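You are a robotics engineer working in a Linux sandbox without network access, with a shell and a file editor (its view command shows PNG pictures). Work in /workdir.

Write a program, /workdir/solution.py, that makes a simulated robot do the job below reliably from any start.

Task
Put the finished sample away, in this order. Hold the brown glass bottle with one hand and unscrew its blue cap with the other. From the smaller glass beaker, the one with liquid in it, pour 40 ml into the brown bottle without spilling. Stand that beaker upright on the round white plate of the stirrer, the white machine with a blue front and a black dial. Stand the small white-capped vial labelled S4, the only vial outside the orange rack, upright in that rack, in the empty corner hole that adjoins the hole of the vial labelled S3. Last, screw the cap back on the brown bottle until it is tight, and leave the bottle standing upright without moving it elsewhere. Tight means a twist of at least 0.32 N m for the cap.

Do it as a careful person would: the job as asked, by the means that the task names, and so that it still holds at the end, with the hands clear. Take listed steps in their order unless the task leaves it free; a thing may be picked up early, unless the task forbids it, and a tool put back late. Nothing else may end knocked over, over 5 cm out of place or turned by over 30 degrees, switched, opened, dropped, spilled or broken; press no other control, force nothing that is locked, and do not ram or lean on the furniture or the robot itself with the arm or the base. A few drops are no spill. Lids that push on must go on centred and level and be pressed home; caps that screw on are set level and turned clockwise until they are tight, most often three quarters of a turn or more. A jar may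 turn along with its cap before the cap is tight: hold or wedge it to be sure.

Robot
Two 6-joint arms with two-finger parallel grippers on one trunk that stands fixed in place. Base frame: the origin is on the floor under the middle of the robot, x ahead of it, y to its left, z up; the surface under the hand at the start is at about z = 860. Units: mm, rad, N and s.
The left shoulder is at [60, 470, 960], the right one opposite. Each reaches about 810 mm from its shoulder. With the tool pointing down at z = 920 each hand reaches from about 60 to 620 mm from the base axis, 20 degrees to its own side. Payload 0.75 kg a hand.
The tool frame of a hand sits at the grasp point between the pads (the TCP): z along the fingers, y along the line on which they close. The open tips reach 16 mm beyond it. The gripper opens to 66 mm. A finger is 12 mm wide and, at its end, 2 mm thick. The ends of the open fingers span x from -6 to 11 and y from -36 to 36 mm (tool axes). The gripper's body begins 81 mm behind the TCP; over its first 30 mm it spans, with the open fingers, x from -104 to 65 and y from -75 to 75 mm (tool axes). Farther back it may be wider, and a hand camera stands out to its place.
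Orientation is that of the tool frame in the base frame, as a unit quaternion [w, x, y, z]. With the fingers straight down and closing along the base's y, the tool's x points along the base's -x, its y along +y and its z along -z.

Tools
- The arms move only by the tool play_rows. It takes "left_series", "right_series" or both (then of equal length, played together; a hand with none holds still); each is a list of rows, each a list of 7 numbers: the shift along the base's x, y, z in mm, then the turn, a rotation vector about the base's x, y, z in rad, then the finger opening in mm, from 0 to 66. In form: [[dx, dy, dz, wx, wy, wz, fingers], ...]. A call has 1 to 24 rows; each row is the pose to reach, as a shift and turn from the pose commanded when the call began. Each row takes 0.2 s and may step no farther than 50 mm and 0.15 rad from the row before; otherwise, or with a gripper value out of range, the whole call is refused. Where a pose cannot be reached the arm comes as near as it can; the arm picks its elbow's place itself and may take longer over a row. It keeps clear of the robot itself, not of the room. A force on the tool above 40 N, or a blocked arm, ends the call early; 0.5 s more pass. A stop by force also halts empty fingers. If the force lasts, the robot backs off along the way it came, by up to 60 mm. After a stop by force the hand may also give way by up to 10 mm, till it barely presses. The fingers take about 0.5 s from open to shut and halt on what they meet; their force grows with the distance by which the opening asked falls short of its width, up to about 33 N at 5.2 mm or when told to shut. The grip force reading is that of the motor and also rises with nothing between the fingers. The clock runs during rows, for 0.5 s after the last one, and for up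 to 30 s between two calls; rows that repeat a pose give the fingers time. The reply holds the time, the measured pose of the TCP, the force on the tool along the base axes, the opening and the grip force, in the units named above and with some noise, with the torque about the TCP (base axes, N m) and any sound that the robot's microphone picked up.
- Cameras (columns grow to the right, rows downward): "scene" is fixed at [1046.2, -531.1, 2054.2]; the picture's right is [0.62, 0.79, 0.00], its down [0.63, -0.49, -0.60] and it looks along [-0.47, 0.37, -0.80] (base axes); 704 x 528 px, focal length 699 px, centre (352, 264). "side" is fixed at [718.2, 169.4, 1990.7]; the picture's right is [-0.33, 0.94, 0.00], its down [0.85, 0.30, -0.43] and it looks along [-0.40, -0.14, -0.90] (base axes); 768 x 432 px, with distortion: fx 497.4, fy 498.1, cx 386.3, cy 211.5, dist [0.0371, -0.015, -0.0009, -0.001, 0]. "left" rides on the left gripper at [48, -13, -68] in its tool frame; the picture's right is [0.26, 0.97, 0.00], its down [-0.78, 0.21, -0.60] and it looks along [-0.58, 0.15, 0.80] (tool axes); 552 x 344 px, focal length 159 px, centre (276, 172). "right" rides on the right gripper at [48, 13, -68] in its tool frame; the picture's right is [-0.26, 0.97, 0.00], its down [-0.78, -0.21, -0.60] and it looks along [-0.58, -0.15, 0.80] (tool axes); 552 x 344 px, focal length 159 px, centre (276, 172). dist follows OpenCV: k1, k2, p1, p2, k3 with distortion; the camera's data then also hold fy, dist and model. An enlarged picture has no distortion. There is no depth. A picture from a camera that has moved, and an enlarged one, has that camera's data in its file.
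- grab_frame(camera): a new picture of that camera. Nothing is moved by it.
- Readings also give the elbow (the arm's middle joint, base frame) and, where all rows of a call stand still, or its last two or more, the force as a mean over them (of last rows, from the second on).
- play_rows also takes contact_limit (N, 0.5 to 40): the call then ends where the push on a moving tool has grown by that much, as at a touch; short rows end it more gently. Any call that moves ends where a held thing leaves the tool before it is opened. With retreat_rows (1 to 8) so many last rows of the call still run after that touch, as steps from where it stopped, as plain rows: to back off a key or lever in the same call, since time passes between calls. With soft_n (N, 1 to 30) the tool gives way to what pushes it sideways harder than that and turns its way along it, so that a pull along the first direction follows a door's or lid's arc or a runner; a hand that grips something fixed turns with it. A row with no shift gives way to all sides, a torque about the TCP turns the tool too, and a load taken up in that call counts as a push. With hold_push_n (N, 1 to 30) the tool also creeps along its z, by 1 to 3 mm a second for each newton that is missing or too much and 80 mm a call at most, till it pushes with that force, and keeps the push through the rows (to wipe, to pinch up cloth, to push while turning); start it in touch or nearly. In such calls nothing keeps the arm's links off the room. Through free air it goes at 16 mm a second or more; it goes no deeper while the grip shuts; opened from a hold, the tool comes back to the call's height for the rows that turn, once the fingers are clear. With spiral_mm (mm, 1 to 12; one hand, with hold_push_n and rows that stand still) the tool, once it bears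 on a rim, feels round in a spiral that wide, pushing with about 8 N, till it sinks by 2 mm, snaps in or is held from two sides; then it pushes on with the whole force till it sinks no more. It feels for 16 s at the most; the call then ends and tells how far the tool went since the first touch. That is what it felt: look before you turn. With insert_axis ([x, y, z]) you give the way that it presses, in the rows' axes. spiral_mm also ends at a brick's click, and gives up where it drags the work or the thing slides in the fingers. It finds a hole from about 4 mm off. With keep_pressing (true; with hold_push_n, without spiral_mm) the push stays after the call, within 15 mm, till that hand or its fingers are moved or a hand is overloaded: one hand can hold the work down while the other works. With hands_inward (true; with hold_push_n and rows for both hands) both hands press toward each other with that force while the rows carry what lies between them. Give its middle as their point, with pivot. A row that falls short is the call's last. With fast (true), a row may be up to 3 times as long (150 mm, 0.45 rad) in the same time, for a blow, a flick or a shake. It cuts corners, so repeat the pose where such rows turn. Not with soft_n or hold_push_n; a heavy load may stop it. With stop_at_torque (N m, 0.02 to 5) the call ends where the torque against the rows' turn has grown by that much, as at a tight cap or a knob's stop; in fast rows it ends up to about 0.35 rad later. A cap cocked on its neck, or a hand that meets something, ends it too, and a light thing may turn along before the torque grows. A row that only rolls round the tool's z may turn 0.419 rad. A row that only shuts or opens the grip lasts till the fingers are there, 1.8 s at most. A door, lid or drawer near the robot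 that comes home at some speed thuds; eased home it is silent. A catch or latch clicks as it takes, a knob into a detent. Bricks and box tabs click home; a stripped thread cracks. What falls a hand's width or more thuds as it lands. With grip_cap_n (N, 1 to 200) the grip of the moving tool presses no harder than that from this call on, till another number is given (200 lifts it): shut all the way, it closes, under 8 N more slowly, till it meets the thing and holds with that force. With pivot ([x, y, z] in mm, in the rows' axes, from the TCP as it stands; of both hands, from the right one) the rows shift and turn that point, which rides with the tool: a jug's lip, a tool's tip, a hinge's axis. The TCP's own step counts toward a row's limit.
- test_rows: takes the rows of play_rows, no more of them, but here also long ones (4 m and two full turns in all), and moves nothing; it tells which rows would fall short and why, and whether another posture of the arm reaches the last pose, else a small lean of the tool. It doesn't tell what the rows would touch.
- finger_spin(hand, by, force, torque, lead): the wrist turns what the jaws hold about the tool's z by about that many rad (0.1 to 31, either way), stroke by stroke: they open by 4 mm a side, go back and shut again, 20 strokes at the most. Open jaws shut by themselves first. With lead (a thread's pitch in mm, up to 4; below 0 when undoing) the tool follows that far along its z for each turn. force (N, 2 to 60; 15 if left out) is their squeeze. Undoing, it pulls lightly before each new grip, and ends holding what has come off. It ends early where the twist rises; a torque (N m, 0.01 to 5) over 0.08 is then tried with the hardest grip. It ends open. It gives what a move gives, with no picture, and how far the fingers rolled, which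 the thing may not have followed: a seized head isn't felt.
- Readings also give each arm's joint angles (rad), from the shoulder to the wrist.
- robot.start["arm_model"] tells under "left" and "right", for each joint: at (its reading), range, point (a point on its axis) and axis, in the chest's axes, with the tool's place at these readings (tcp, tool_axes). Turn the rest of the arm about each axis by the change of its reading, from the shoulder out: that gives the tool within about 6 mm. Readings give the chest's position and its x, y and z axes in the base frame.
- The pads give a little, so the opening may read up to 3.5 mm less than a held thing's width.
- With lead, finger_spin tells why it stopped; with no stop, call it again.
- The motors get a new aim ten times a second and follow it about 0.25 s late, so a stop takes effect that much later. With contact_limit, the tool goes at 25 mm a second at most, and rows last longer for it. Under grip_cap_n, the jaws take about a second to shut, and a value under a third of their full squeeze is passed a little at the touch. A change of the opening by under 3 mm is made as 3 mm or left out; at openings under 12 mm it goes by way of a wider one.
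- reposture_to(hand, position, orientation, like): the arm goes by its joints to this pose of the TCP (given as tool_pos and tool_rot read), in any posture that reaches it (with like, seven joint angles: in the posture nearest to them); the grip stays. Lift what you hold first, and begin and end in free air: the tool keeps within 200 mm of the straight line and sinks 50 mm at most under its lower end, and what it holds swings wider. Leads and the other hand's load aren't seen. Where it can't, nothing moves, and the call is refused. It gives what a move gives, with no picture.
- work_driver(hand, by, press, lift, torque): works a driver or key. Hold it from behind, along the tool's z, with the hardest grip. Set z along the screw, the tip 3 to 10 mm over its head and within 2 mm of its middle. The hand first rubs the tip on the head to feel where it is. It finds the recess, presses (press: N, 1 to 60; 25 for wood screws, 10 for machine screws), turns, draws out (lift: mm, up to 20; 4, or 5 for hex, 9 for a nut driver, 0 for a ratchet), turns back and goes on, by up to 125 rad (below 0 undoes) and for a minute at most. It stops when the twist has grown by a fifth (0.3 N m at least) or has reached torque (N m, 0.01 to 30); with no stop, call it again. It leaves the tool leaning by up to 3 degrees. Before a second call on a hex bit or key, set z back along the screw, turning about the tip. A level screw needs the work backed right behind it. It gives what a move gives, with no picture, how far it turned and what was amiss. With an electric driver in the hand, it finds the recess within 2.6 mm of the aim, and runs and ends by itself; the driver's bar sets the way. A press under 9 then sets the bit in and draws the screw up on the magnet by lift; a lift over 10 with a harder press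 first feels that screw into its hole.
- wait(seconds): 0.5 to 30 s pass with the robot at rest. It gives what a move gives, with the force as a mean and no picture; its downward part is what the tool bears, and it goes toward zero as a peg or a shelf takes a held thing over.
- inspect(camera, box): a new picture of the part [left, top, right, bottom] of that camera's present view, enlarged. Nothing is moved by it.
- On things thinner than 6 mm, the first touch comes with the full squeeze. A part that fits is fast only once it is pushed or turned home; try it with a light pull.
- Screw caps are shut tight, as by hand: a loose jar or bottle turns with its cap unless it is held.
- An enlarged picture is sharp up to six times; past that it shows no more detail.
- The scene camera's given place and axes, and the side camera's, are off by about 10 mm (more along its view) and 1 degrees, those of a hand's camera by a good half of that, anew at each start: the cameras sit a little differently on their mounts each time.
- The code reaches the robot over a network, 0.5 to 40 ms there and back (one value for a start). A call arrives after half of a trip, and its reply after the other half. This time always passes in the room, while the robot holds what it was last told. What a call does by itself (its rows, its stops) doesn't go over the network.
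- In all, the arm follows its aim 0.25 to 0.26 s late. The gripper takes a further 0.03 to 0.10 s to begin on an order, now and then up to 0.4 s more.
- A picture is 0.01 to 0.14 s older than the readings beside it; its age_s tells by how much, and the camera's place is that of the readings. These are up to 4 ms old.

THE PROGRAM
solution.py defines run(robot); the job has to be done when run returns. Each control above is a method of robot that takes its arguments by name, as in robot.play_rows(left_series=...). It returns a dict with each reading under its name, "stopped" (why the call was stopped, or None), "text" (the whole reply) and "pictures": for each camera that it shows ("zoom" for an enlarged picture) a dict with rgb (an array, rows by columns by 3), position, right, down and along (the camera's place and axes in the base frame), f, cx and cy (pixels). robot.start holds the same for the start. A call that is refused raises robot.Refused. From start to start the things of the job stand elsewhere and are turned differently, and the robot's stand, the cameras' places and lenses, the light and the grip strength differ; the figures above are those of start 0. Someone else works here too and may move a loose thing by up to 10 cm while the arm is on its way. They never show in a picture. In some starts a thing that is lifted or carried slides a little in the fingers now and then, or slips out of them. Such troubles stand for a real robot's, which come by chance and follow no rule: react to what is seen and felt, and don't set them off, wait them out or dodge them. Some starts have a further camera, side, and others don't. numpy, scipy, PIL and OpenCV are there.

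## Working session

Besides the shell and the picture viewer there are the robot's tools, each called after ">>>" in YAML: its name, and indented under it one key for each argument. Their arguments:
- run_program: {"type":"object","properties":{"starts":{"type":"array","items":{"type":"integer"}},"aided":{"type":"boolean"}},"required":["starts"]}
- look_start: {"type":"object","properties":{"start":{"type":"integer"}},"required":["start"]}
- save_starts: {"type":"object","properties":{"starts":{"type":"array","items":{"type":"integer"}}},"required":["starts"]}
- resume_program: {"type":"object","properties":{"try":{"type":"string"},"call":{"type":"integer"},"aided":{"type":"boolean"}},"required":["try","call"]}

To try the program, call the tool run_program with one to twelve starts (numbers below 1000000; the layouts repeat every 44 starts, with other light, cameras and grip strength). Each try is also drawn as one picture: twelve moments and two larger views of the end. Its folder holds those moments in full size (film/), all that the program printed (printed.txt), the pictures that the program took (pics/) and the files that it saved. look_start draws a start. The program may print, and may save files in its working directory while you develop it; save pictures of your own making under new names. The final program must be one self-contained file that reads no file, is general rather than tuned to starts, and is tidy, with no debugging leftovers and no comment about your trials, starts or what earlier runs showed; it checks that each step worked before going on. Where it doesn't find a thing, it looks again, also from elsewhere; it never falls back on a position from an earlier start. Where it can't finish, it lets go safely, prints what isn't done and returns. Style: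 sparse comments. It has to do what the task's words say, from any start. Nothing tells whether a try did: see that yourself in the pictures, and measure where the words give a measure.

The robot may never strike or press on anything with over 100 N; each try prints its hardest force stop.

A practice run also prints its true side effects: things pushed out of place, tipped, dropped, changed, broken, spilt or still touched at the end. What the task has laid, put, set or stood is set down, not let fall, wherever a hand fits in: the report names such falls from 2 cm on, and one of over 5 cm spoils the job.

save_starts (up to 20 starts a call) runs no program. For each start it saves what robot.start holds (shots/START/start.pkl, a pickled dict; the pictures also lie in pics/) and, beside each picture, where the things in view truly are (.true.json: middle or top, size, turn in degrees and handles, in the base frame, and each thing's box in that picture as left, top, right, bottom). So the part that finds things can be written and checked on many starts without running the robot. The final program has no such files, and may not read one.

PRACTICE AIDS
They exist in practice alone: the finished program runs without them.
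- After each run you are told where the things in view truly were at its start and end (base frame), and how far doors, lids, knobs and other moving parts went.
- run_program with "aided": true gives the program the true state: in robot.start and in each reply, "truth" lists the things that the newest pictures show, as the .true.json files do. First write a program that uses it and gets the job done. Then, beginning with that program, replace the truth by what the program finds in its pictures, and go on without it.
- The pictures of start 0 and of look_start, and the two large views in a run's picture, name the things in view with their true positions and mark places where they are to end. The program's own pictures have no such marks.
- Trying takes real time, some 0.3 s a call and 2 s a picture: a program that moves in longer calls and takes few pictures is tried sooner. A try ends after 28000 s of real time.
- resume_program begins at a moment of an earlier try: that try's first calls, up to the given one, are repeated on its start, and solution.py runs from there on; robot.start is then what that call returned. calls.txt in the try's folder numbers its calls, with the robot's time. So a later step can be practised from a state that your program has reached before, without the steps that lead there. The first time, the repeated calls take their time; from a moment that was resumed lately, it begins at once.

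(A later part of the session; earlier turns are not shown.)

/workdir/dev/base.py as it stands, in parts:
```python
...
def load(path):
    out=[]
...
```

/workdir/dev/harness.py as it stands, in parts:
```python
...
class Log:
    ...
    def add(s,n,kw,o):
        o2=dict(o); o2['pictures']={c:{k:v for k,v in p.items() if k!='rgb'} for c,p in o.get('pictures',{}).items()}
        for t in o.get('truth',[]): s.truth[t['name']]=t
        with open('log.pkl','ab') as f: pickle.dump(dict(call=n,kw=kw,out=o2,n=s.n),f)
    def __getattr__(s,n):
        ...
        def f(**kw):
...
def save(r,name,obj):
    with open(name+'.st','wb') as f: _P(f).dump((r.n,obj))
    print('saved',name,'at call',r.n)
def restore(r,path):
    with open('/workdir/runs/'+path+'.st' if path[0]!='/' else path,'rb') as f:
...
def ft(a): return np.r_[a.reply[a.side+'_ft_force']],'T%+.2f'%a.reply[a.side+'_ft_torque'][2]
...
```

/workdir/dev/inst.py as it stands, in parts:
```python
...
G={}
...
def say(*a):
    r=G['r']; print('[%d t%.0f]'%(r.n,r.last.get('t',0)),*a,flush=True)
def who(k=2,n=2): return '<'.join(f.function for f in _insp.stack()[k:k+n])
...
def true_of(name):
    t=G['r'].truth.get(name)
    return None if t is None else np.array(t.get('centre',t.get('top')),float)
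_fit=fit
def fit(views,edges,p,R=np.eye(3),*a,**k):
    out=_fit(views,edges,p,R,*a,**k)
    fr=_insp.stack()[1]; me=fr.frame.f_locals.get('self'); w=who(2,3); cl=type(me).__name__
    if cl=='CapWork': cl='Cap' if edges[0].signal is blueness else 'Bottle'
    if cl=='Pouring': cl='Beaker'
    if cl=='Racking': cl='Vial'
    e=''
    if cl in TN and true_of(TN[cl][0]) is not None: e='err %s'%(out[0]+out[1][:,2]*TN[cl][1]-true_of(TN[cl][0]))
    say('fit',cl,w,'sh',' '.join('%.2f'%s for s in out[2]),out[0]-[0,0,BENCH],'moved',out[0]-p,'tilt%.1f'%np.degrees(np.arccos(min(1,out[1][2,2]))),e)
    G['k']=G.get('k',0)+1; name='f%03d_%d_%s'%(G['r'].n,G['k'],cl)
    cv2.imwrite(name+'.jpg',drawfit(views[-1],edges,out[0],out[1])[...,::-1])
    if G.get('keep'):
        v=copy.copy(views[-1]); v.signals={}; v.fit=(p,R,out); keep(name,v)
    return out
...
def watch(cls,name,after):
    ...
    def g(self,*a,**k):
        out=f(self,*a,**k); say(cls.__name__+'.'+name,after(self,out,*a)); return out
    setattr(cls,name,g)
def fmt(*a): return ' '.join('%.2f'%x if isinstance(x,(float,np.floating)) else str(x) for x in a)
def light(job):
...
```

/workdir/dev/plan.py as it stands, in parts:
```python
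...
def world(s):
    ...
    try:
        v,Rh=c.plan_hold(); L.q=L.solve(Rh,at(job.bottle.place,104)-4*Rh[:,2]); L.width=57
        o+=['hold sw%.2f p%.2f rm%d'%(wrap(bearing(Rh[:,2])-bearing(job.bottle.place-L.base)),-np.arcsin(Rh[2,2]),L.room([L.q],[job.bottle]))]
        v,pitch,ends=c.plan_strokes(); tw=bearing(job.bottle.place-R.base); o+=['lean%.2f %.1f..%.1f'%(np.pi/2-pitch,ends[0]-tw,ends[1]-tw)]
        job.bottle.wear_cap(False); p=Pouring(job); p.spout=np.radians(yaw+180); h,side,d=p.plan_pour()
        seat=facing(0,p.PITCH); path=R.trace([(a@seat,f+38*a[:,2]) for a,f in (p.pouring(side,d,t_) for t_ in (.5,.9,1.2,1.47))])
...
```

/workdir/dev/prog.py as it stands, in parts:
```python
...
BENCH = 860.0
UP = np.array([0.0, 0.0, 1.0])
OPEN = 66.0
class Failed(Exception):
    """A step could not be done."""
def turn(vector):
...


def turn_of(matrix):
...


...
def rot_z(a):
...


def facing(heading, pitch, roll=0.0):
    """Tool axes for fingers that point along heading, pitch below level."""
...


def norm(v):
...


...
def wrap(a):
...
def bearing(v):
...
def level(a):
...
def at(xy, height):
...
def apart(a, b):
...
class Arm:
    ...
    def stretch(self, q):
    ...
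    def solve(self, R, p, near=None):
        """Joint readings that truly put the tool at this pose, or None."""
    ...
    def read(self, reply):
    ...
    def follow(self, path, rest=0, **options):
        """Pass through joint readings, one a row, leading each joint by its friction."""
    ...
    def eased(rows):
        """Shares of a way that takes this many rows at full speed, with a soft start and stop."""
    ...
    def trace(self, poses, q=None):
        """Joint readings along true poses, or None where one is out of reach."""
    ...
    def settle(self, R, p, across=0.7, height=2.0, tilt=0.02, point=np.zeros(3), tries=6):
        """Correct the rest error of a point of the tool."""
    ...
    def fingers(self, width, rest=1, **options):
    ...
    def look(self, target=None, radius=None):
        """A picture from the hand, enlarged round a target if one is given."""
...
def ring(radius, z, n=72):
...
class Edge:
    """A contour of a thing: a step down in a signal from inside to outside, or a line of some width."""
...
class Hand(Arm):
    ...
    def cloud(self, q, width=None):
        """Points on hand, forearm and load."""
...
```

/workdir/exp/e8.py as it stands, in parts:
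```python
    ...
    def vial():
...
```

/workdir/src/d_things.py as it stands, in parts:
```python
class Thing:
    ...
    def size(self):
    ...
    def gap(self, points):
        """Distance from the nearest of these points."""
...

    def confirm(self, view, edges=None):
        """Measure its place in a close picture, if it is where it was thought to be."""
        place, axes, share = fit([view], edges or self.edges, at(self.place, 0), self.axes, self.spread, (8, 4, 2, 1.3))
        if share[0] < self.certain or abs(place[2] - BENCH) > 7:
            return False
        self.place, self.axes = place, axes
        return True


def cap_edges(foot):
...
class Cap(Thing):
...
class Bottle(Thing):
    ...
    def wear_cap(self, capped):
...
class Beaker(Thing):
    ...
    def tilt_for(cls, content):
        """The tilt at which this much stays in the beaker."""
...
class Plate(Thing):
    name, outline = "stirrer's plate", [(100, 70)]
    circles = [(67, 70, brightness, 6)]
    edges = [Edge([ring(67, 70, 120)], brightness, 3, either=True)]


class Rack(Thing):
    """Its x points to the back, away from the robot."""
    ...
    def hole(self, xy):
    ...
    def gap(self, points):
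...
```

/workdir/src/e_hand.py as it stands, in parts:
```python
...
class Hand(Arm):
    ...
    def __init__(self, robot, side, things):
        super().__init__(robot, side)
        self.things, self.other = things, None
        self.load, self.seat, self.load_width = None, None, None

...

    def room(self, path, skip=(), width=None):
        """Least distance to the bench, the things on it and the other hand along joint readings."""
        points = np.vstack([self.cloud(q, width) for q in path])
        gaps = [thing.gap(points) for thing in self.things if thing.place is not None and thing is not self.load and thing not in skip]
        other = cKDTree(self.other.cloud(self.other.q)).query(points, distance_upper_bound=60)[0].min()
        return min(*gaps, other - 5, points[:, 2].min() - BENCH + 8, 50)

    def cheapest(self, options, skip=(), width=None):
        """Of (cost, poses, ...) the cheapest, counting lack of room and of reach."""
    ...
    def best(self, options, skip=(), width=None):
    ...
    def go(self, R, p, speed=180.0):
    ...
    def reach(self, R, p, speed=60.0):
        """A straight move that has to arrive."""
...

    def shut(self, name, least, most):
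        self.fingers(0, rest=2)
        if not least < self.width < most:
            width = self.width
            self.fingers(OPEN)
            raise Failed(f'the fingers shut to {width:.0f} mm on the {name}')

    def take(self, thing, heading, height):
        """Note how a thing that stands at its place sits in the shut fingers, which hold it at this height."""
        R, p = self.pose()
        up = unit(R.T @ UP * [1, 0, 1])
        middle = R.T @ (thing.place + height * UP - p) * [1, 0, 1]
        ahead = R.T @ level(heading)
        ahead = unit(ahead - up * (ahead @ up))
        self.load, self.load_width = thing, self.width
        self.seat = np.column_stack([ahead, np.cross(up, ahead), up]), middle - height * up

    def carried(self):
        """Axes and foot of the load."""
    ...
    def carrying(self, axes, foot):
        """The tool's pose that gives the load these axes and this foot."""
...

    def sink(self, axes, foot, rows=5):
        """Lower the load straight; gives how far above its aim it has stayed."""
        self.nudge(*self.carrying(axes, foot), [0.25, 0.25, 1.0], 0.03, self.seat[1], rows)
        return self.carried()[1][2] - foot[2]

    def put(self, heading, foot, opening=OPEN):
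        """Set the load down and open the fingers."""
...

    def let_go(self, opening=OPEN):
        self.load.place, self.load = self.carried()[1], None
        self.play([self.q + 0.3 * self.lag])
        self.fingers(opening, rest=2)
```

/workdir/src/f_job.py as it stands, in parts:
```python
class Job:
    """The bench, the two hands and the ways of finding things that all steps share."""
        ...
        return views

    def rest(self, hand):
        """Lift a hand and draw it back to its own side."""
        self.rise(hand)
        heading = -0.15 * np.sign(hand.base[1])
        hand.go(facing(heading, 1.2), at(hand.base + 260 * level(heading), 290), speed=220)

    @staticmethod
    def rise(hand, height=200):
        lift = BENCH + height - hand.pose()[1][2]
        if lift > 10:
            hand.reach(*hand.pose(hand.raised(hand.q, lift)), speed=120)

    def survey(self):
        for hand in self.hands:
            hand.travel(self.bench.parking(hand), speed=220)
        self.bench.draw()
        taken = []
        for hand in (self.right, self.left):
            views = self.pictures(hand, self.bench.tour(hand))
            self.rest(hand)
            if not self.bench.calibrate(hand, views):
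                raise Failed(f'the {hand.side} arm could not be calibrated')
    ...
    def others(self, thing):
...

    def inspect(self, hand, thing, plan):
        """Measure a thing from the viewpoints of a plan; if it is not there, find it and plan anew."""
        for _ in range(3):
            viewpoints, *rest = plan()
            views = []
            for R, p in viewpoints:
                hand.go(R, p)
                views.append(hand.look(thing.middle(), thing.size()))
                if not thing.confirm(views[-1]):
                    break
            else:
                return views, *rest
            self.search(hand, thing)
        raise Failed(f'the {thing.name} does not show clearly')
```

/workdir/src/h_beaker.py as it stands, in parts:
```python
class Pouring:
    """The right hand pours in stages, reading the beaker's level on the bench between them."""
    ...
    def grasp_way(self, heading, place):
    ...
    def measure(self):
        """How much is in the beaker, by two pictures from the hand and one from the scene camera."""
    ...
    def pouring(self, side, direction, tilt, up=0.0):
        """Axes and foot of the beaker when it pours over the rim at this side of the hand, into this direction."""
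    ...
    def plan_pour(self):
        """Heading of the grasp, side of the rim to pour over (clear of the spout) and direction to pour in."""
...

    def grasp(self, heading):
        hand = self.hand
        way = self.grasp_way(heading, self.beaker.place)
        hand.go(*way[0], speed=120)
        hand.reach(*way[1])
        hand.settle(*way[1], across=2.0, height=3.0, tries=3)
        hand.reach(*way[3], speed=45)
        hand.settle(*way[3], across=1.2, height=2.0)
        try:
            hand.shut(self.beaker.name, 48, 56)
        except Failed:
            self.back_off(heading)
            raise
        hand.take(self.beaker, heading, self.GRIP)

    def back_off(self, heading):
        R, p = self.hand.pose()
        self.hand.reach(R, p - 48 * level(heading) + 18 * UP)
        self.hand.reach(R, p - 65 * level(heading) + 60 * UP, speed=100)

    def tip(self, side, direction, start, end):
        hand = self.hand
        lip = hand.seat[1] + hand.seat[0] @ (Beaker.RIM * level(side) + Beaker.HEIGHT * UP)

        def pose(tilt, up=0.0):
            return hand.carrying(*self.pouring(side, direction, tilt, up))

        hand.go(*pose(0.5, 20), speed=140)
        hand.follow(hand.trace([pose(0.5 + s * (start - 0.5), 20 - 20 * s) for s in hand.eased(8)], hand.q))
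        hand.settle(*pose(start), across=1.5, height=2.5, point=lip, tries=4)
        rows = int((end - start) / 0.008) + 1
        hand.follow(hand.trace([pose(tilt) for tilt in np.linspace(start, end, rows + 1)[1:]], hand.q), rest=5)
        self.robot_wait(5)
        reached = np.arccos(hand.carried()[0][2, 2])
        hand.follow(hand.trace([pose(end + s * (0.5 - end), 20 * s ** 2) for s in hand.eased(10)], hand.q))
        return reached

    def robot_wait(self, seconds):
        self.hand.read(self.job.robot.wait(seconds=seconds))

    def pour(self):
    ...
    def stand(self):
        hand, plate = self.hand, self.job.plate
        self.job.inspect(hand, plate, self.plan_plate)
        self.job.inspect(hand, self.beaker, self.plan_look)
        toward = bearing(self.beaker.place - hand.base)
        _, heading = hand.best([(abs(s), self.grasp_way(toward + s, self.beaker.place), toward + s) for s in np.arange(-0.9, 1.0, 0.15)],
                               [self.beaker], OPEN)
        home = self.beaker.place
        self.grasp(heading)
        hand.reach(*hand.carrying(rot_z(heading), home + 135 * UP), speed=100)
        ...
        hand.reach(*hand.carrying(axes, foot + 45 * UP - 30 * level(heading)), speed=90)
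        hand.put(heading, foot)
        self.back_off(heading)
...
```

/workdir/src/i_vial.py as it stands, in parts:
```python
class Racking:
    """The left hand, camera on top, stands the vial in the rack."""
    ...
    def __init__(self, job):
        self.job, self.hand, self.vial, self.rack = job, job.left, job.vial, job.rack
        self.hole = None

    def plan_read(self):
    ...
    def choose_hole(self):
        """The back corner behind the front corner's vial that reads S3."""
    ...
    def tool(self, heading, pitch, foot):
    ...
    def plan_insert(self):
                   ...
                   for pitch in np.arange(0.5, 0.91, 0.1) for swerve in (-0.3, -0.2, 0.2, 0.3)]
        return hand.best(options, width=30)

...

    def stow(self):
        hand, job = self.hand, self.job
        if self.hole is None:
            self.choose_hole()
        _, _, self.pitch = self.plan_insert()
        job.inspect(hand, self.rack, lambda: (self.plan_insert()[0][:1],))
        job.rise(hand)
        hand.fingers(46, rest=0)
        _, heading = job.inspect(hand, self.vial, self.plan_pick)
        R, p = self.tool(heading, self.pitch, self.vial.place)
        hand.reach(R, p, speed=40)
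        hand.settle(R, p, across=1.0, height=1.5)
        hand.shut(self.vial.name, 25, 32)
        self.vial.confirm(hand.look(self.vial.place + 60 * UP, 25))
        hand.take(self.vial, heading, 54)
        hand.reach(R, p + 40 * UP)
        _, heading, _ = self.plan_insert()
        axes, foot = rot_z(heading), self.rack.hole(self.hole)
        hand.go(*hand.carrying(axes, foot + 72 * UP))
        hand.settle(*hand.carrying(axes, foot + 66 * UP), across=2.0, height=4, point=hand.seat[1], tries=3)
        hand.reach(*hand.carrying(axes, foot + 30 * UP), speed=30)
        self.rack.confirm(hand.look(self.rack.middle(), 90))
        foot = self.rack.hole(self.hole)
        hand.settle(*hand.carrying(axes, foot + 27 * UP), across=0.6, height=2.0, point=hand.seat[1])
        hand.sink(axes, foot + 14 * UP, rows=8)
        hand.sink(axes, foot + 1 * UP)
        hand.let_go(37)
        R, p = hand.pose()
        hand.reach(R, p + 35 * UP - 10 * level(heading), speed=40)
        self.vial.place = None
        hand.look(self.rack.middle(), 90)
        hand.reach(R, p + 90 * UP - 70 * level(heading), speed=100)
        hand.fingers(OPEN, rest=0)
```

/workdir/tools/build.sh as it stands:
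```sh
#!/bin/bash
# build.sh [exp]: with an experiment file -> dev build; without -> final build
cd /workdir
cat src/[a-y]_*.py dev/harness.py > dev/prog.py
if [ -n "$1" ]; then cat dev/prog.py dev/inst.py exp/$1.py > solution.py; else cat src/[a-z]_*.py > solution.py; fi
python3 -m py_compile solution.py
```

View /workdir/v/a.png

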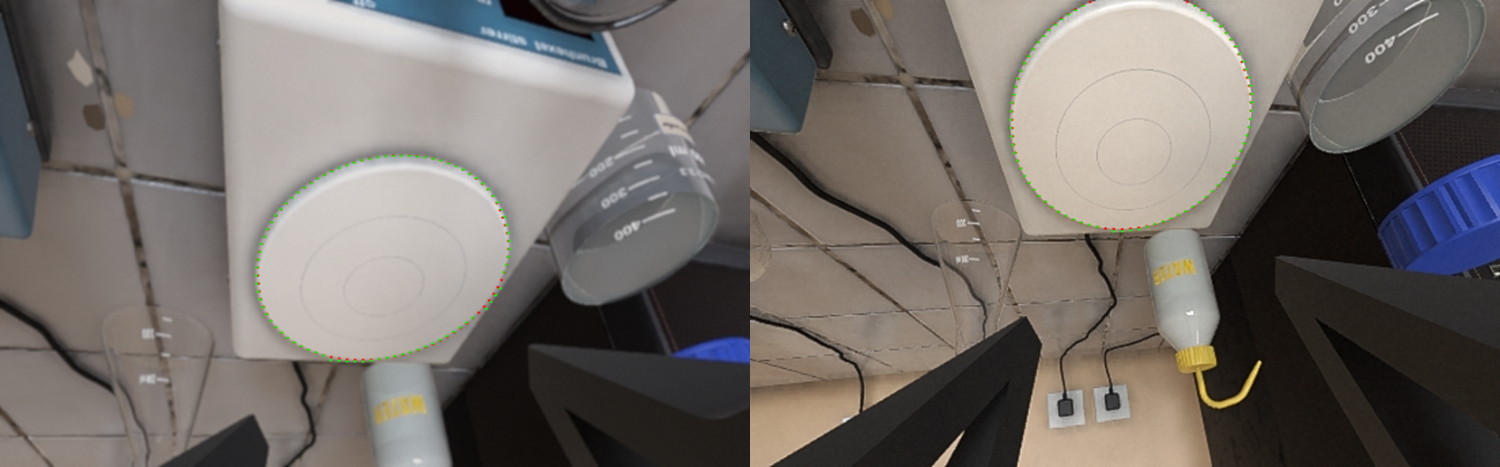

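```bash
cd /workdir; python3 - <<'EOF'
s=open('src/d_things.py').read()
s=s.replace("edges = [Edge([ring(67, 70, 120)], brightness, 3, either=True)]","edges = [Edge([ring(67.2, 63.5), ring(67.2, 70)], brightness, 3, hull=True, either=True)]")
s=s.replace('''    def confirm(self, view, edges=None):
        """Measure its place in a close picture, if it is where it was thought to be."""
        place, axes, share = fit([view], edges or self.edges, at(self.place, 0), self.axes, self.spread, (8, 4, 2, 1.3))
        if share[0] < self.certain or abs(place[2] - BENCH) > 7:''','''    def confirm(self, view, height=0.0):
        """Measure its place in a close picture, if it stands where it was thought to."""
        place, axes, share = fit([view], self.edges, at(self.place, height), self.axes, self.spread, (8, 4, 2, 1.3))
        if share[0] < self.certain or abs(place[2] - BENCH - height) > 7:''')
open('src/d_things.py','w').write(s)

s=open('src/e_hand.py').read()
s=s.replace("self.load, self.seat, self.load_width = None, None, None","self.load = self.seat = self.load_width = self.home = None")
s=s.replace('''    def room(self, path''','''    def beside(self, q, width):
        """This hand for planning, with the other one at these joint readings."""
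        hand = copy.copy(self)
        hand.other = copy.copy(self.other)
        hand.other.q, hand.other.width = q, width
        return hand

    def room(self, path''')
s=s.replace("        self.load, self.load_width = thing, self.width\n","        self.load, self.load_width, self.home = thing, self.width, (heading, thing.place)\n")
s=s.replace('''    def sink(self''','''    def review(self):
        """Measure how the load sits now."""
        (axes, foot), thing = self.carried(), self.load
        view = self.look(foot + axes @ (thing.middle() - thing.place), thing.size())
        fit([view], thing.edges, foot, axes, (3, 3, 3, 0.05, 0.05, 0.05), (6, 3, 1.5))

    def sink(self''')
s=s.replace('''    def let_go(self, opening=OPEN):
        self.load.place, self.load = self.carried()[1], None
        self.play''','''    def let_go(self, opening=OPEN):
        if self.load:
            self.load.place, self.load = self.carried()[1], None
        self.play''')
open('src/e_hand.py','w').write(s)

s=open('src/f_job.py').read()
s+='''
    def set_aside(self, hand):
        """Stand the load where it was taken from the bench, or else on a free spot near the front."""
        thing, (heading, home) = hand.load, hand.home
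        spots = [(0.0, heading, home)] if home[2] < BENCH + 10 else []
        for x in self.rack.place[0] - np.array([230, 200, 170]):
            for y in np.sign(hand.base[1]) * np.arange(160, 560, 30):
                spot = at((x, y), 0)
                nearest = min(other.gap(spot[None]) for other in self.others(thing))
                way = apart(spot, self.beaker.place - 110 * level(bearing(self.beaker.place - hand.base)))
                cost = 3 + max(0, 130 - nearest) / 20 + max(0, 120 - way) / 20 + apart(spot, home) / 500
                spots.append((cost, heading + bearing(spot - hand.base) - bearing(home - hand.base), spot))
        poses, heading, spot = hand.best([(cost, [hand.carrying(rot_z(a), p + h * UP) for h in (50, 10)], a, p) for cost, a, p in spots])
        hand.go(*poses[0], speed=140)
        hand.put(heading, spot)
        self.rise(hand, 110)

    def withdraw(self):
        """Set down what is carried, let go and draw both hands back; tells whether that went well."""
        clear = True
        for hand in sorted(self.hands, key=lambda hand: -hand.pose()[1][2]):
            try:
                if hand.load:
                    self.set_aside(hand)
                if hand.grip == 0:
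                    hand.let_go()
                self.rest(hand)
            except (Failed, self.robot.Refused) as trouble:
                print(f'While withdrawing: {trouble}.')
                clear = False
        return clear
'''
open('src/f_job.py','w').write(s)
EOF
cat > src/g_bottle.py <<'EOF'


class CapWork:
    """One hand holds the bottle by its shoulder, the other works the cap."""

    HOLD, GRIP, LOOSELY = 104.0, 141.0, 56.0

    def __init__(self, job):
        self.job, self.bottle, self.cap = job, job.bottle, job.cap
        self.holder = self.turner = self.pitch = self.ends = self.neck = self.axis = None

    def holds(self, hand):
        """Ways for a hand to reach round the bottle, with their costs."""
        place = self.bottle.place
        for swerve in np.arange(-0.9, 0.95, 0.15):
            for pitch in (0.0, 0.15, 0.3):
                R = facing(bearing(place - hand.base) + swerve, pitch)
                yield abs(swerve) + 3 * pitch, [(R, at(place, self.HOLD) - s * R[:, 2]) for s in (75, 50, 25, 4)]

    def strokes(self, hand):
        """The steepest pitch of a hand that allows long strokes, and the headings at their ends."""
        top = at(self.bottle.place, self.GRIP)
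        toward = bearing(top - hand.base)
        for pitch in np.pi / 2 - np.array([0.0, 0.35, 0.5, 0.62, 0.75]):
            longest, run = [], []
            for heading in toward + (np.arange(-2.9, 2.95, 0.1) if pitch > 1.5 else np.arange(-1.0, 1.05, 0.05)):
                q = hand.solve(facing(heading, pitch), top)
                free = q is not None and hand.stretch(q) < 584 and hand.room([q], [self.bottle], self.LOOSELY) > 3
                run = run + [heading] if free else []
                longest = max(longest, run, key=len)
            if longest and longest[-1] - longest[0] > 1.15:
                middle, half = (longest[0] + longest[-1]) / 2, min((longest[-1] - longest[0]) / 2, 1.35)
                q = hand.solve(facing(middle, pitch), top + 32 * UP)
                if q is not None and hand.stretch(q) < 588:
                    return pitch, (middle - half, middle + half)
        raise Failed('the cap is out of reach')

    def picks(self, hand, pitch):
        """Ways for a hand to take the cap from the bench, with their costs."""
        place = self.cap.place
        for swerve in np.arange(-2.8, 2.9, 0.2) if pitch > 1.5 else np.arange(-0.8, 0.9, 0.2):
            heading = bearing(place - hand.base) + swerve
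            yield abs(swerve) / 2, [(facing(heading, pitch), at(place, h)) for h in (75, 45, 22)], heading

    def assign(self):
        """Decide which hand holds and which turns."""
        plans = []
        for holder, bias in ((self.job.left, 0.0), (self.job.right, 0.3)):
            try:
                cost, poses = holder.cheapest(self.holds(holder), [self.bottle], OPEN)
                pitch, ends = self.strokes(holder.other.beside(holder.solve(*poses[-1]), 57))
                if self.cap.place is not None:
                    holder.other.best(self.picks(holder.other, pitch), [self.cap], OPEN)
            except Failed:
                continue
            plans.append((bias + cost - 3 * pitch - 0.3 * (ends[1] - ends[0]), holder))
        if not plans:
            raise Failed('the hands cannot both reach the bottle')
        self.holder = min(plans, key=lambda plan: plan[0])[1]
        self.turner = self.holder.other

    def plan_hold(self):
        hand = self.holder
        poses, = hand.best(self.holds(hand), [self.bottle], OPEN)
        return [self.job.viewpoint(hand, self.bottle), poses[0]], poses[0][0]

    def hold(self):
        self.assign()
        hand = self.holder
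        hand.fingers(OPEN, rest=0)
        _, R = self.job.inspect(hand, self.bottle, self.plan_hold)
        p = self.bottle.place + self.HOLD * UP - 4 * R[:, 2]
        hand.settle(R, p - 66 * R[:, 2], across=2.0, tries=3)
        hand.reach(R, p, speed=45)
        hand.settle(R, p, across=1.0, height=1.5)
        hand.shut(self.bottle.name, 49, 62)
        self.neck = self.bottle.place
        self.pitch, self.ends = self.strokes(self.turner)

    def release(self):
        hand = self.holder
        hand.let_go()
        R, p = hand.pose()
        hand.reach(R, p - 70 * R[:, 2] + 8 * UP)
        self.job.rest(hand)

    def stroke(self, by, **options):
        """Turn the hand about the cap's axis, anticlockwise from above."""
        hand = self.turner
        R, p = hand.pose()
        axis = R @ facing(0, self.pitch)[2]
        rows = int(np.ceil(abs(by) / (0.13 if self.pitch > 1.5 else 0.07)))
        return hand.along([(turn(s * by * axis) @ R, p) for s in np.arange(1, rows + 1) / rows], **options)

    def heading(self):
        """Where in its stroke the turning hand is."""
        middle = np.mean(self.ends)
        return middle + wrap(bearing(self.turner.pose()[0][:, 1]) - np.pi / 2 - middle)

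    def grip(self, heading):
        """Take the cap anew at this heading."""
        hand = self.turner
        if hand.grip != self.LOOSELY:
            hand.let_go(self.LOOSELY)
        if abs(heading - self.heading()) > 0.05:
            self.stroke(heading - self.heading())
        hand.settle(facing(heading, self.pitch), self.axis + self.GRIP * UP, across=0.8, height=1.3, tries=4)
        hand.shut(self.cap.name, 42, 49)

    def seen_cap(self, height):
        """Foot and tilt of a cap about this high on the bottle's axis, in the holding hand's picture."""
        view = self.holder.look(at(self.bottle.place, 138), 45)
        foot, axes, share = fit([view], cap_edges(0), self.neck + height * UP, spread=(4, 4, 6, 0.05, 0.05, 1e-5), reaches=(8, 4, 2, 1.2))
        if share[0] < 0.2:
            raise Failed('the cap does not show over the bottle')
        return foot, np.arccos(min(axes[2, 2], 1))

    def come_down(self):
        """Put the turning hand's open fingers round the cap on the bottle."""
        hand, R = self.turner, facing(np.mean(self.ends), self.pitch)
        hand.fingers(self.LOOSELY, rest=0)
        hand.go(R, at(self.bottle.place, self.GRIP + 32))
        if not self.bottle.confirm(hand.look(self.bottle.middle(), self.bottle.size())):
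            raise Failed('the cap does not show from above')
        self.axis = self.bottle.place
        hand.settle(R, self.axis + (self.GRIP + 22) * UP, across=1.5, height=4, tries=3)
        hand.reach(R, self.axis + self.GRIP * UP, speed=35)

    def unscrew(self):
        """Turn the cap till it follows a light pull, and lift it off."""
        hand, middle = self.turner, np.mean(self.ends)
        self.come_down()
        seated, _ = self.seen_cap(Cap.SEATED)
        turned = 0.0
        for enough in (8.0, 11.0, 15.0):
            while turned < enough:
                self.grip(self.ends[0])
                start = self.heading()
                self.stroke(self.ends[1] - start)
                turned += max(self.heading() - start, 0.5)
            self.grip(middle)
            foot = self.axis + Cap.LOOSE * UP
            hand.take(self.cap, middle, 15, foot)
            hand.sink(rot_z(middle), foot + 9 * UP)
            if self.seen_cap(Cap.LOOSE + 7)[0][2] > seated[2] + 8.5:
                hand.reach(*hand.carrying(rot_z(middle), foot + 32 * UP), speed=35)
                self.bottle.wear_cap(False)
                return
            hand.sink(rot_z(middle), foot)
            hand.load = None
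        raise Failed('the cap does not come off')

    def open(self):
        if self.cap.place is None:
            self.hold()
            self.unscrew()
            self.job.set_aside(self.turner)
            self.release()

    def plan_pick(self):
        poses, heading = self.turner.best(self.picks(self.turner, self.pitch), [self.cap], OPEN)
        return poses[:1], heading

    def pick_cap(self):
        hand = self.turner
        hand.fingers(OPEN, rest=0)
        _, heading = self.job.inspect(hand, self.cap, self.plan_pick)
        R, p = facing(heading, self.pitch), self.cap.place + 22 * UP
        hand.reach(R, p, speed=40)
        hand.settle(R, p, across=1.0, height=1.3)
        hand.shut(self.cap.name, 42, 49)
        self.cap.confirm(hand.look(self.cap.middle(), 35))
        hand.take(self.cap, heading, 15)
        hand.reach(R, p + 50 * UP)

    def refit(self):
        """Set the cap level on the neck, guided by the holding hand's camera."""
        hand, axes = self.turner, rot_z(np.mean(self.ends))
        view = self.holder.look(at(self.bottle.place, 125), 35)
        self.neck, _, _ = fit([view], Bottle.NECK, self.bottle.place, spread=(4, 4, 3, 1e-5, 1e-5, 1e-5), reaches=(5, 2.5, 1.2))
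        self.pick_cap()
        above = Bottle.MOUTH + 6
        foot = at(self.neck, above)
        hand.go(*hand.carrying(axes, foot + 12 * UP))
        hand.review()
        for _ in range(4):
            for _ in range(4):
                hand.settle(*hand.carrying(axes, foot), across=0.5, height=2.0, point=hand.seat[1])
                miss = self.neck + above * UP - self.seen_cap(above)[0]
                foot = hand.carried()[1] + miss
                if norm(miss[:2]) < 0.7:
                    break
            if hand.sink(axes, foot - 12 * UP, rows=8) < 2.5:
                break
            hand.sink(axes, foot)
        else:
            raise Failed('the cap does not go over the neck')
        hand.sink(axes, foot - (above - Cap.LOOSE) * UP)
        self.axis = at(hand.carried()[1], foot[2] - BENCH - above)
        hand.let_go(self.LOOSELY)
        self.cap.place = None
        self.bottle.wear_cap(True)
        self.seen_cap(Cap.LOOSE)

    def twist(self):
        """The torque on the cap, from the part of the reading that the last joint gives."""
        hand = self.turner
        return abs(hand.pose()[0][:, 2] @ hand.reply[hand.side + '_ft_torque']) / np.sin(self.pitch)

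    def tighten(self):
        turned = 0.0
        while turned < 14:
            self.grip(self.ends[1])
            start = self.heading()
            if self.stroke(self.ends[0] - start, stop_at_torque=0.3):
                for _ in range(12):
                    if self.twist() > 0.7:
                        return
                    if self.heading() < self.ends[0] - 0.1:
                        break
                    self.stroke(-0.06)
            turned += max(start - self.heading(), 1.0)
            self.seen_cap(Cap.SEATED + 2)
        raise Failed('the cap does not get tight')

    def close(self):
        self.hold()
        if self.cap.place is None:
            self.come_down()
        else:
            self.refit()
        self.tighten()
        self.turner.let_go(self.LOOSELY)
        self.job.rest(self.turner)
        self.seen_cap(Cap.SEATED)
        self.release()
EOF
python3 - <<'EOF'
s=open('/workdir/src/e_hand.py').read()
s=s.replace('''    def take(self, thing, heading, height):
        """Note how a thing that stands at its place sits in the shut fingers, which hold it at this height."""
        R, p = self.pose()
''','''    def take(self, thing, heading, height, foot=None):
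        """Note how an upright thing sits in the shut fingers, which hold it at this height."""
        foot = thing.place if foot is None else foot
        R, p = self.pose()
''').replace("(thing.place + height * UP - p)","(foot + height * UP - p)").replace("(heading, thing.place)","(heading, foot)")
s=s.replace('''    def shut(self''','''    def along(self, poses, **options):
        """Pass through true poses, one a row."""
        path = self.trace(poses, self.q)
        if path is None:
            raise Failed(f'the {self.side} hand does not reach so far')
        return self.follow(path, **options)

    def shut(self''')
s=s.replace("view = self.look(foot + axes @ (thing.middle() - thing.place), thing.size())","view = self.look(foot + axes[:, 2] * thing.outline[-1][1] / 2, thing.size())")
open('/workdir/src/e_hand.py','w').write(s)
s=open('/workdir/src/f_job.py').read()
s=s.replace('''    def inspect(self''','''    @staticmethod
    def viewpoint(hand, thing, height=190):
        """A pose from which a hand looks down at a thing from before it."""
        toward = bearing(thing.place - hand.base)
        options = [(back / 100, [(facing(toward, 0.9), at(thing.place - back * level(toward), height))]) for back in range(70, 300, 20)]
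        return hand.best(options)[0][0]

    def inspect(self''')
open('/workdir/src/f_job.py','w').write(s)

s=open('/workdir/src/h_beaker.py').read()
a=s.index("    def grasp(self"); s=s[:a]+'''    def grasp(self, heading):
        hand = self.hand
        way = self.grasp_way(heading, self.beaker.place)
        hand.go(*way[0], speed=120)
        hand.reach(*way[1])
        hand.settle(*way[1], across=2.0, height=3.0, tries=3)
        hand.reach(*way[3], speed=45)
        hand.settle(*way[3], across=1.2, height=2.0)
        hand.shut(self.beaker.name, 48, 56)
        hand.take(self.beaker, heading, self.GRIP)
        hand.review()

    def back_off(self, heading):
        R, p = self.hand.pose()
        self.hand.reach(R, p - 48 * level(heading) + 24 * UP)
        self.hand.reach(R, p - 65 * level(heading) + 60 * UP, speed=100)

    def tip(self, side, direction, start, end):
        """Tilt the beaker slowly over the bottle's mouth and back; gives the tilt reached."""
        hand = self.hand

        def pose(tilt, up=0.0):
            return hand.carrying(*self.pouring(side, direction, tilt, up))

        hand.go(*pose(0.5, 20), speed=140)
        hand.review()
        copy.copy(self.bottle).confirm(hand.look(self.bottle.middle(), self.bottle.size()))
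        lip = hand.seat[1] + hand.seat[0] @ (Beaker.RIM * level(side) + Beaker.HEIGHT * UP)
        hand.along([pose(0.5 + s * (start - 0.5), 20 - 20 * s) for s in hand.eased(8)])
        hand.settle(*pose(start), across=1.5, height=2.5, point=lip, tries=4)
        hand.review()
        hand.along([pose(tilt) for tilt in np.linspace(start, end, int((end - start) / 0.008) + 2)[1:]], rest=5)
        hand.read(self.job.robot.wait(seconds=5))
        reached = np.arccos(hand.carried()[0][2, 2])
        hand.review()
        hand.along([pose(end + s * (0.5 - end), 20 * s ** 2) for s in hand.eased(10)])
        return reached

    def pour(self):
        hand, job = self.hand, self.job
        job.inspect(hand, self.bottle, lambda: ([job.viewpoint(hand, self.bottle, 200)],))
        content = self.measure()
        self.full = content if self.full is None else self.full
        offset = 0.0
        for _ in range(5):
            missing = self.WANTED - (self.full - content)
            if missing < 1.5:
                return
            aim = content - (missing - 7 if missing > 20 else missing - 0.3)
            heading, side, direction = self.plan_pour()
            home = self.beaker.place
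            self.grasp(heading)
            hand.reach(*hand.carrying(rot_z(heading), home + 40 * UP))
            start, end = Beaker.tilt_for(content) + offset - 0.1, Beaker.tilt_for(aim) + offset
            reached = self.tip(side, direction, start, end)
            hand.go(*hand.carrying(rot_z(heading), home + 40 * UP), speed=140)
            hand.put(heading, home)
            self.back_off(heading)
            content = self.measure()
            offset = reached - Beaker.tilt_for(content)
        raise Failed('the amount is not right')

    def stand(self):
        hand, job, plate = self.hand, self.job, self.job.plate
        job.inspect(hand, plate, lambda: ([job.viewpoint(hand, plate, 210)],))
        job.inspect(hand, self.beaker, self.plan_look)
        home = self.beaker.place
        headings = bearing(home - hand.base) + np.arange(-0.9, 1.0, 0.15)
        _, heading = hand.best([(abs(a - headings[6]), self.grasp_way(a, home), a) for a in headings], [self.beaker], OPEN)
        self.grasp(heading)
        hand.reach(*hand.carrying(rot_z(heading), home + 135 * UP), speed=100)
        heading, foot = bearing(plate.place - hand.base), plate.place + 70 * UP
        axes = rot_z(heading)
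        hand.go(*hand.carrying(axes, foot + 65 * UP - 170 * level(heading)), speed=140)
        hand.reach(*hand.carrying(axes, foot + 45 * UP - 30 * level(heading)), speed=90)
        hand.review()
        hand.put(heading, foot)
        self.back_off(heading)
        hand.reach(facing(heading, 0.9), hand.pose()[1] - 30 * level(heading) + 30 * UP, speed=100)
        if not self.beaker.confirm(hand.look(self.beaker.middle(), 80), 70) or apart(self.beaker.place, plate.place) > 35:
            raise Failed('the beaker is not seen standing on the plate')
        job.rest(hand)
'''
open('/workdir/src/h_beaker.py','w').write(s)

s=open('/workdir/src/i_vial.py').read()
a=s.index("    def stow(self"); s=s[:a]+'''    def stow(self):
        hand, job = self.hand, self.job
        if self.hole is None:
            self.choose_hole()
        _, inward, self.pitch = job.inspect(hand, self.rack, self.plan_insert)
        job.rise(hand)
        hand.fingers(46, rest=0)
        _, heading = job.inspect(hand, self.vial, self.plan_pick)
        R, p = self.tool(heading, self.pitch, self.vial.place)
        hand.reach(R, p, speed=40)
        hand.settle(R, p, across=1.0, height=1.5)
        hand.shut(self.vial.name, 25, 32)
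        self.vial.confirm(hand.look(self.vial.place + 60 * UP, 25))
        hand.take(self.vial, heading, 54)
        hand.reach(R, p + 40 * UP)
        axes, foot = rot_z(inward), self.rack.hole(self.hole)
        hand.go(*hand.carrying(axes, foot + 72 * UP))
        hand.settle(*hand.carrying(axes, foot + 66 * UP), across=2.0, height=4, point=hand.seat[1], tries=3)
        hand.review()
        hand.reach(*hand.carrying(axes, foot + 30 * UP), speed=30)
        self.rack.confirm(hand.look(self.rack.middle(), 90))
        foot = self.rack.hole(self.hole)
        hand.settle(*hand.carrying(axes, foot + 27 * UP), across=0.6, height=2.0, point=hand.seat[1])
        hand.sink(axes, foot + 14 * UP, rows=8)
        hand.sink(axes, foot + 1 * UP)
        hand.let_go(37)
        R, p = hand.pose()
        hand.reach(R, p + 35 * UP - 10 * level(inward), speed=40)
        self.vial.confirm(hand.look(self.vial.middle(), 50), Rack.FLOOR)
        hand.reach(R, p + 90 * UP - 70 * level(inward), speed=100)
        job.rest(hand)
'''
s=s.replace('''        return hand.best(options, width=30)''','''        poses, heading, pitch = hand.best(options, width=30)
        return poses[:1], heading, pitch''')
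s=s.replace("        self.hole = None\n","        self.hole = self.pitch = None\n")
open('/workdir/src/i_vial.py','w').write(s)

s=open('/workdir/dev/inst.py').read()
s=s.replace("print('[%d t%.0f]'%(r.n,r.last.get('t',0)),*a,flush=True)","print('[%d t%.0f]'%(r.n,r.last.get('t',0)),*a,flush=True,file=G.setdefault('f',None) or G.update(f=open('log.txt','a')) or G['f'])")
s=s.replace("    if cl=='Racking': cl='Vial'\n","    if cl=='Racking': cl='Vial'\n    if cl=='Hand': cl=type(me.load).__name__; w+=' turned %s'%np.degrees(turn_of(out[1]@R.T))\n")
s=s.replace("    t=G['r'].truth.get(name)\n","    t=G['r'].truth.get(name)\n    if name=='sample vial': t=G['r'].vial\n")
open('/workdir/dev/inst.py','w').write(s)
s=open('/workdir/dev/harness.py').read()
s=s.replace("        for t in o.get('truth',[]): s.truth[t['name']]=t\n","        for t in o.get('truth',[])[::-1]: s.truth[t['name']]=t\n        s.vial=s.truth.get('sample vial')\n")
s=s.replace("    print('saved',name,'at call',r.n)\n","")
open('/workdir/dev/harness.py','w').write(s)
EOF
cat > src/z_run.py <<'EOF'


def run(robot):
    job = Job(robot)
    job.survey()
EOF
cat > exp/f1.py <<'EOF'
watch(Hand,'shut',lambda s,o,*a:fmt(s.side,a[0],s.width,s.pose()[1]-[0,0,BENCH]))
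watch(Hand,'sink',lambda s,o,*a:fmt(o,*ft(s),s.carried()[1]-[0,0,BENCH]))
watch(CapWork,'stroke',lambda s,o,*a:fmt(a[0],s.heading(),*ft(s.turner),'tw',s.twist(),s.turner.pose()[1]-[0,0,BENCH],o) if s.turner.grip==0 else None)
watch(CapWork,'hold',lambda s,o,*a:fmt(s.holder.side,s.pitch,*s.ends))
watch(Beaker,'content',lambda s,o,*a:fmt(o))
watch(Pouring,'plan_pour',lambda s,o,*a:fmt(*o,'spout',s.spout))
watch(Pouring,'tip',lambda s,o,*a:fmt(*np.degrees(a[2:]),np.degrees(o)))
watch(Pouring,'measure',lambda s,o,*a:G.setdefault('ml',[]).append(round(o,1)) or fmt(o))
watch(Racking,'choose_hole',lambda s,o,*a:fmt(s.hole,s.rack.hole(s.hole)))
watch(Bench,'calibrate',lambda s,o,*a:fmt(sum(x[0] is a[0] for x in s.sightings)))
watch(Job,'search',lambda s,o,*a:print('searched',a[1].name,G['r'].n) or fmt(a[1].name,a[1].place))
RESUME=None
def run(robot):
    r=G['r']=Log(robot); G['keep']=True
    if RESUME: k0,(job,caps,pouring,racking)=restore(r,RESUME)
    else: k0=0; job=Job(r); caps,pouring,racking=CapWork(job),Pouring(job),Racking(job)
    def survey():
        job.survey(); say(*[fmt(t.name,t.place) for t in job.things])
    steps=[survey,caps.open,pouring.pour,pouring.stand,racking.stow,caps.close]
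    for k,step in list(enumerate(steps))[k0:]:
        say('=====',k,step.__name__)
        for _ in range(3):
            try: step(); break
            except Exception as e:
                say(traceback.format_exc()); print('FAIL',step.__name__,r.n,repr(e))
                if not isinstance(e,Failed): return
                job.withdraw()
        else: return
        light(job); save(r,'s%d'%(k+1),(k+1,(job,caps,pouring,racking)))
    print('DONE',G.get('ml'))
EOF
python3 - <<'EOF'
s=open('/workdir/dev/inst.py').read()
s=s.replace("out=f(self,*a,**k); say(cls.__name__+'.'+name,after(self,out,*a)); return out","out=f(self,*a,**k); m=after(self,out,*a); m and say(cls.__name__+'.'+name,m); return out")
open('/workdir/dev/inst.py','w').write(s)
s=open('/workdir/dev/plan.py').read()
a=s.index("        v,Rh=c.plan_hold()"); b=s.index("        job.bottle.wear_cap(False)")
s=s[:a]+'''        c.assign(); H,T=c.holder,c.turner; q0=H.q
        v,Rh=c.plan_hold(); H.q=H.solve(Rh,at(job.bottle.place,104)-4*Rh[:,2]); H.width=57
        o+=[H.side+' hold sw%.2f p%.2f rm%d'%(wrap(bearing(Rh[:,2])-bearing(job.bottle.place-H.base)),-np.arcsin(Rh[2,2]),H.room([H.q],[job.bottle]))]
        pitch,ends=c.strokes(T); tw=bearing(job.bottle.place-T.base); o+=['lean%.2f %.1f..%.1f'%(np.pi/2-pitch,ends[0]-tw,ends[1]-tw)]; H.q=q0; tw=bearing(job.bottle.place-R.base)
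'''+s[b:]
open('/workdir/dev/plan.py','w').write(s)
EOF
tools/build.sh f1; cd dev; python3 plan.py 0 4 6 9 11 13 14 16 18 27 31 32 40 43
```

```text
0 | d393 | left hold sw0.00 p-0.00 rm46 | lean0.00 -1.3..1.4 | pour sw0.15 side0.00 dir-0.00 rm27 st510 q3 0.0 q4 0.8 | vial p0.8 sw0.20/0.20 | 1s
4 | d537 | left hold sw0.15 p-0.00 rm26 | lean0.35 -0.2..1.0 | pour sw0.00 side0.25 dir1.05 rm20 st569 q3 0.6 q4 1.3 | vial p0.9 sw0.20/0.20 | 1s
6 | d535 | the hands cannot both reach the bottle | 0s
9 | d514 | left hold sw0.00 p-0.00 rm29 | lean0.00 -1.3..1.4 | pour sw0.00 side0.25 dir0.75 rm20 st568 q3 0.5 q4 1.1 | vial p0.9 sw0.20/0.20 | 1s
11 | d593 | right hold sw0.00 p-0.00 rm47 | lean0.50 -0.9..0.4 | pour sw0.00 side-0.50 dir-1.05 rm13 st568 q3 0.6 q4 1.2 | vial p0.9 sw0.20/0.20 | 1s
13 | d605 | right hold sw-0.15 p-0.00 rm36 | lean0.62 -1.0..0.2 | pour sw0.00 side0.50 dir1.05 rm13 st578 q3 0.6 q4 1.3 | vial p0.9 sw0.20/0.20 | 1s
14 | d580 | left hold sw0.15 p-0.00 rm23 | lean0.35 -0.4..0.8 | pour sw0.00 side-0.50 dir-0.90 rm13 st563 q3 0.7 q4 1.1 | vial p0.9 sw0.20/-0.30 | 1s
16 | d562 | left hold sw0.15 p-0.00 rm23 | lean0.35 -0.3..1.0 | pour sw0.00 side0.50 dir0.60 rm13 st571 q3 0.7 q4 0.9 | vial p0.9 sw0.20/0.20 | 1s
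18 | d607 | right hold sw-0.30 p-0.00 rm46 | lean0.75 -1.0..0.2 | pour sw0.00 side0.50 dir1.05 rm13 st580 q3 0.6 q4 1.3 | vial p0.9 sw0.20/0.20 | 2s
27 | d535 | left hold sw0.00 p-0.00 rm25 | lean0.35 -0.6..1.0 | pour sw0.00 side0.25 dir1.05 rm20 st567 q3 0.6 q4 1.3 | vial p0.9 sw0.20/0.20 | 1s
31 | d571 | the hands cannot both reach the bottle | 0s
32 | d539 | the hands cannot both reach the bottle | 0s
40 | d535 | left hold sw0.15 p-0.00 rm26 | lean0.35 -0.3..1.0 | pour sw0.00 side0.25 dir1.05 rm20 st568 q3 0.6 q4 1.3 | vial p0.9 sw0.20/0.20 | 1s
43 | d520 | left hold sw0.15 p-0.00 rm22 | lean0.00 -1.3..1.4 | pour sw0.30 side0.25 dir0.90 rm20 st563 q3 0.6 q4 1.2 | vial p0.6 sw0.20/0.20 | 1s
```

```bash
cd /workdir/dev; cat > t3.py <<'EOF'
from plan import *
for s in (6,31,18):
  job,_=world(s); c=CapWork(job)
  for H in job.hands:
    T=H.other; top=at(job.bottle.place,141); tw=bearing(top-T.base)
    try: cost,poses=H.cheapest(c.holds(H),[job.bottle],OPEN)
    except Failed: print('no hold'); continue
    Rh=poses[-1][0]; print(s,H.side,'holds sw%.2f'%wrap(bearing(Rh[:,2])-bearing(top-H.base)),'rel %.2f'%wrap(bearing(Rh[:,2])-tw), 'd',apart(top,T.base))
    P=T.beside(H.solve(*poses[-1]),57); oc=P.other.cloud(P.other.q); Rh,ph=P.other.pose()
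    for lean in (.2,.35,.5):
        o=[]
        for sw in np.arange(-1.4,1.45,.2):
            q=P.solve(facing(tw+sw,np.pi/2-lean),top)
            if q is None: o.append('  -'); continue
            pts=P.cloud(q,56); d,i=cKDTree(oc).query(pts); k=d.argmin(); nb=len(P.BODY)
            part=lambda j:'f' if j>=nb else 'c' if P.BODY[j][0]>30.5 else 'm' if P.BODY[j][0]<-24 and P.BODY[j][2]>-126 and P.BODY[j][0]!=-30 else 'r'
            o.append('%.1f:%d%s%s%s'%(sw,d.min(),part(k),part(i[k]),'!' if P.stretch(q)>584 else ''))
        print('  ',lean,*o)
EOF
python3 t3.py
```

```text
6 left holds sw0.90 rel -0.86 d 535.9869587965737
   0.2 -1.4:5cm -1.2:3cm -1.0:4cm -0.8:5cm -0.6:4cm -0.4:3cm -0.2:5cm -0.0:8rm 0.2:8rm 0.4:8rm 0.6:12rm 0.8:17rm 1.0:17ff 1.2:13ff 1.4:11ff
   0.35 -1.4:4cm -1.2:3cm -1.0:4cm -0.8:5cm -0.6:3cm -0.4:3cm -0.2:5cm -0.0:3rm 0.2:6rm 0.4:2rm 0.6:11rm 0.8:17rm 1.0:18ff 1.2:14ff 1.4:12ff
   0.5 -1.4:2rm -1.2:2cm -1.0:3cm -0.8:3cm -0.6:3cm -0.4:2cm -0.2:2rm -0.0:3rm 0.2:3rm 0.4:2rm 0.6:11rm 0.8:19rm 1.0:17ff 1.2:14ff 1.4:12ff
6 right holds sw0.00 rel 1.76 d 676.8855294656549
   0.2   -   -   -   -   -   -   -   -   -   -   -   -   -   -   -
   0.35   -   -   -   -   -   -   -   -   -   -   -   -   -   -   -
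   0.5   -   -   -   -   -   -   -   -   -   -   -   -   -   -   -
31 left holds sw-0.60 rel -2.29 d 571.4305032110204
   0.2   -   - -1.0:3rm! -0.8:3rm! -0.6:5rm! -0.4:7rm! -0.2:10ff -0.0:9ff 0.2:6ff 0.4:7ff! 0.6:8ff! 0.8:11ff! 1.0:10ff!   -   -
   0.35   - -1.2:3rm! -1.0:3rm! -0.8:3rm -0.6:5rm -0.4:9rm -0.2:10ff -0.0:8ff 0.2:7ff 0.4:7ff 0.6:8ff 0.8:11ff 1.0:9ff! 1.2:7ff!   -
   0.5   - -1.2:3rm! -1.0:2rm -0.8:4rm -0.6:7rm -0.4:11ff -0.2:10ff -0.0:8ff 0.2:8ff 0.4:6ff 0.6:8ff 0.8:10ff 1.0:9ff 1.2:7ff!   -
31 right holds sw0.00 rel 1.69 d 681.1466949196774
   0.2   -   -   -   -   -   -   -   -   -   -   -   -   -   -   -
   0.35   -   -   -   -   -   -   -   -   -   -   -   -   -   -   -
   0.5   -   -   -   -   -   -   -   -   -   -   -   -   -   -   -
18 left holds sw0.45 rel -1.37 d 607.2600843131385
   0.2   -   -   -   -   -   -   -   -   -   -   -   -   -   -   -
   0.35   -   -   -   - -0.6:2rm! -0.4:2fm! -0.2:3rm! -0.0:3rm! 0.2:6rm! 0.4:6rm! 0.6:12ff!   -   -   -   -
   0.5   -   - -1.0:2cm! -0.8:2rm! -0.6:2rm -0.4:2rm -0.2:3rm -0.0:4rm 0.2:5rm 0.4:12rm 0.6:11ff 0.8:10ff! 1.0:8ff!   -   -
18 right holds sw-0.30 rel 1.52 d 581.9663306412151
   0.2   -   -   -   - -0.6:13ff! -0.4:16ff! -0.2:18rm! -0.0:13rm! 0.2:9rm! 0.4:8rm! 0.6:9rm!   -   -   -   -
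   0.35   -   - -1.0:8ff! -0.8:11ff -0.6:13ff -0.4:17ff -0.2:19rm -0.0:12rm 0.2:6rm 0.4:3rm 0.6:6rm 0.8:2rm 1.0:3cm!   -   -
   0.5   - -1.2:9ff! -1.0:9ff -0.8:12ff -0.6:13ff -0.4:17ff -0.2:18ff -0.0:13rm 0.2:5rm 0.4:3rm 0.6:3rm 0.8:2rm 1.0:2rm 1.2:3cm!   -
```

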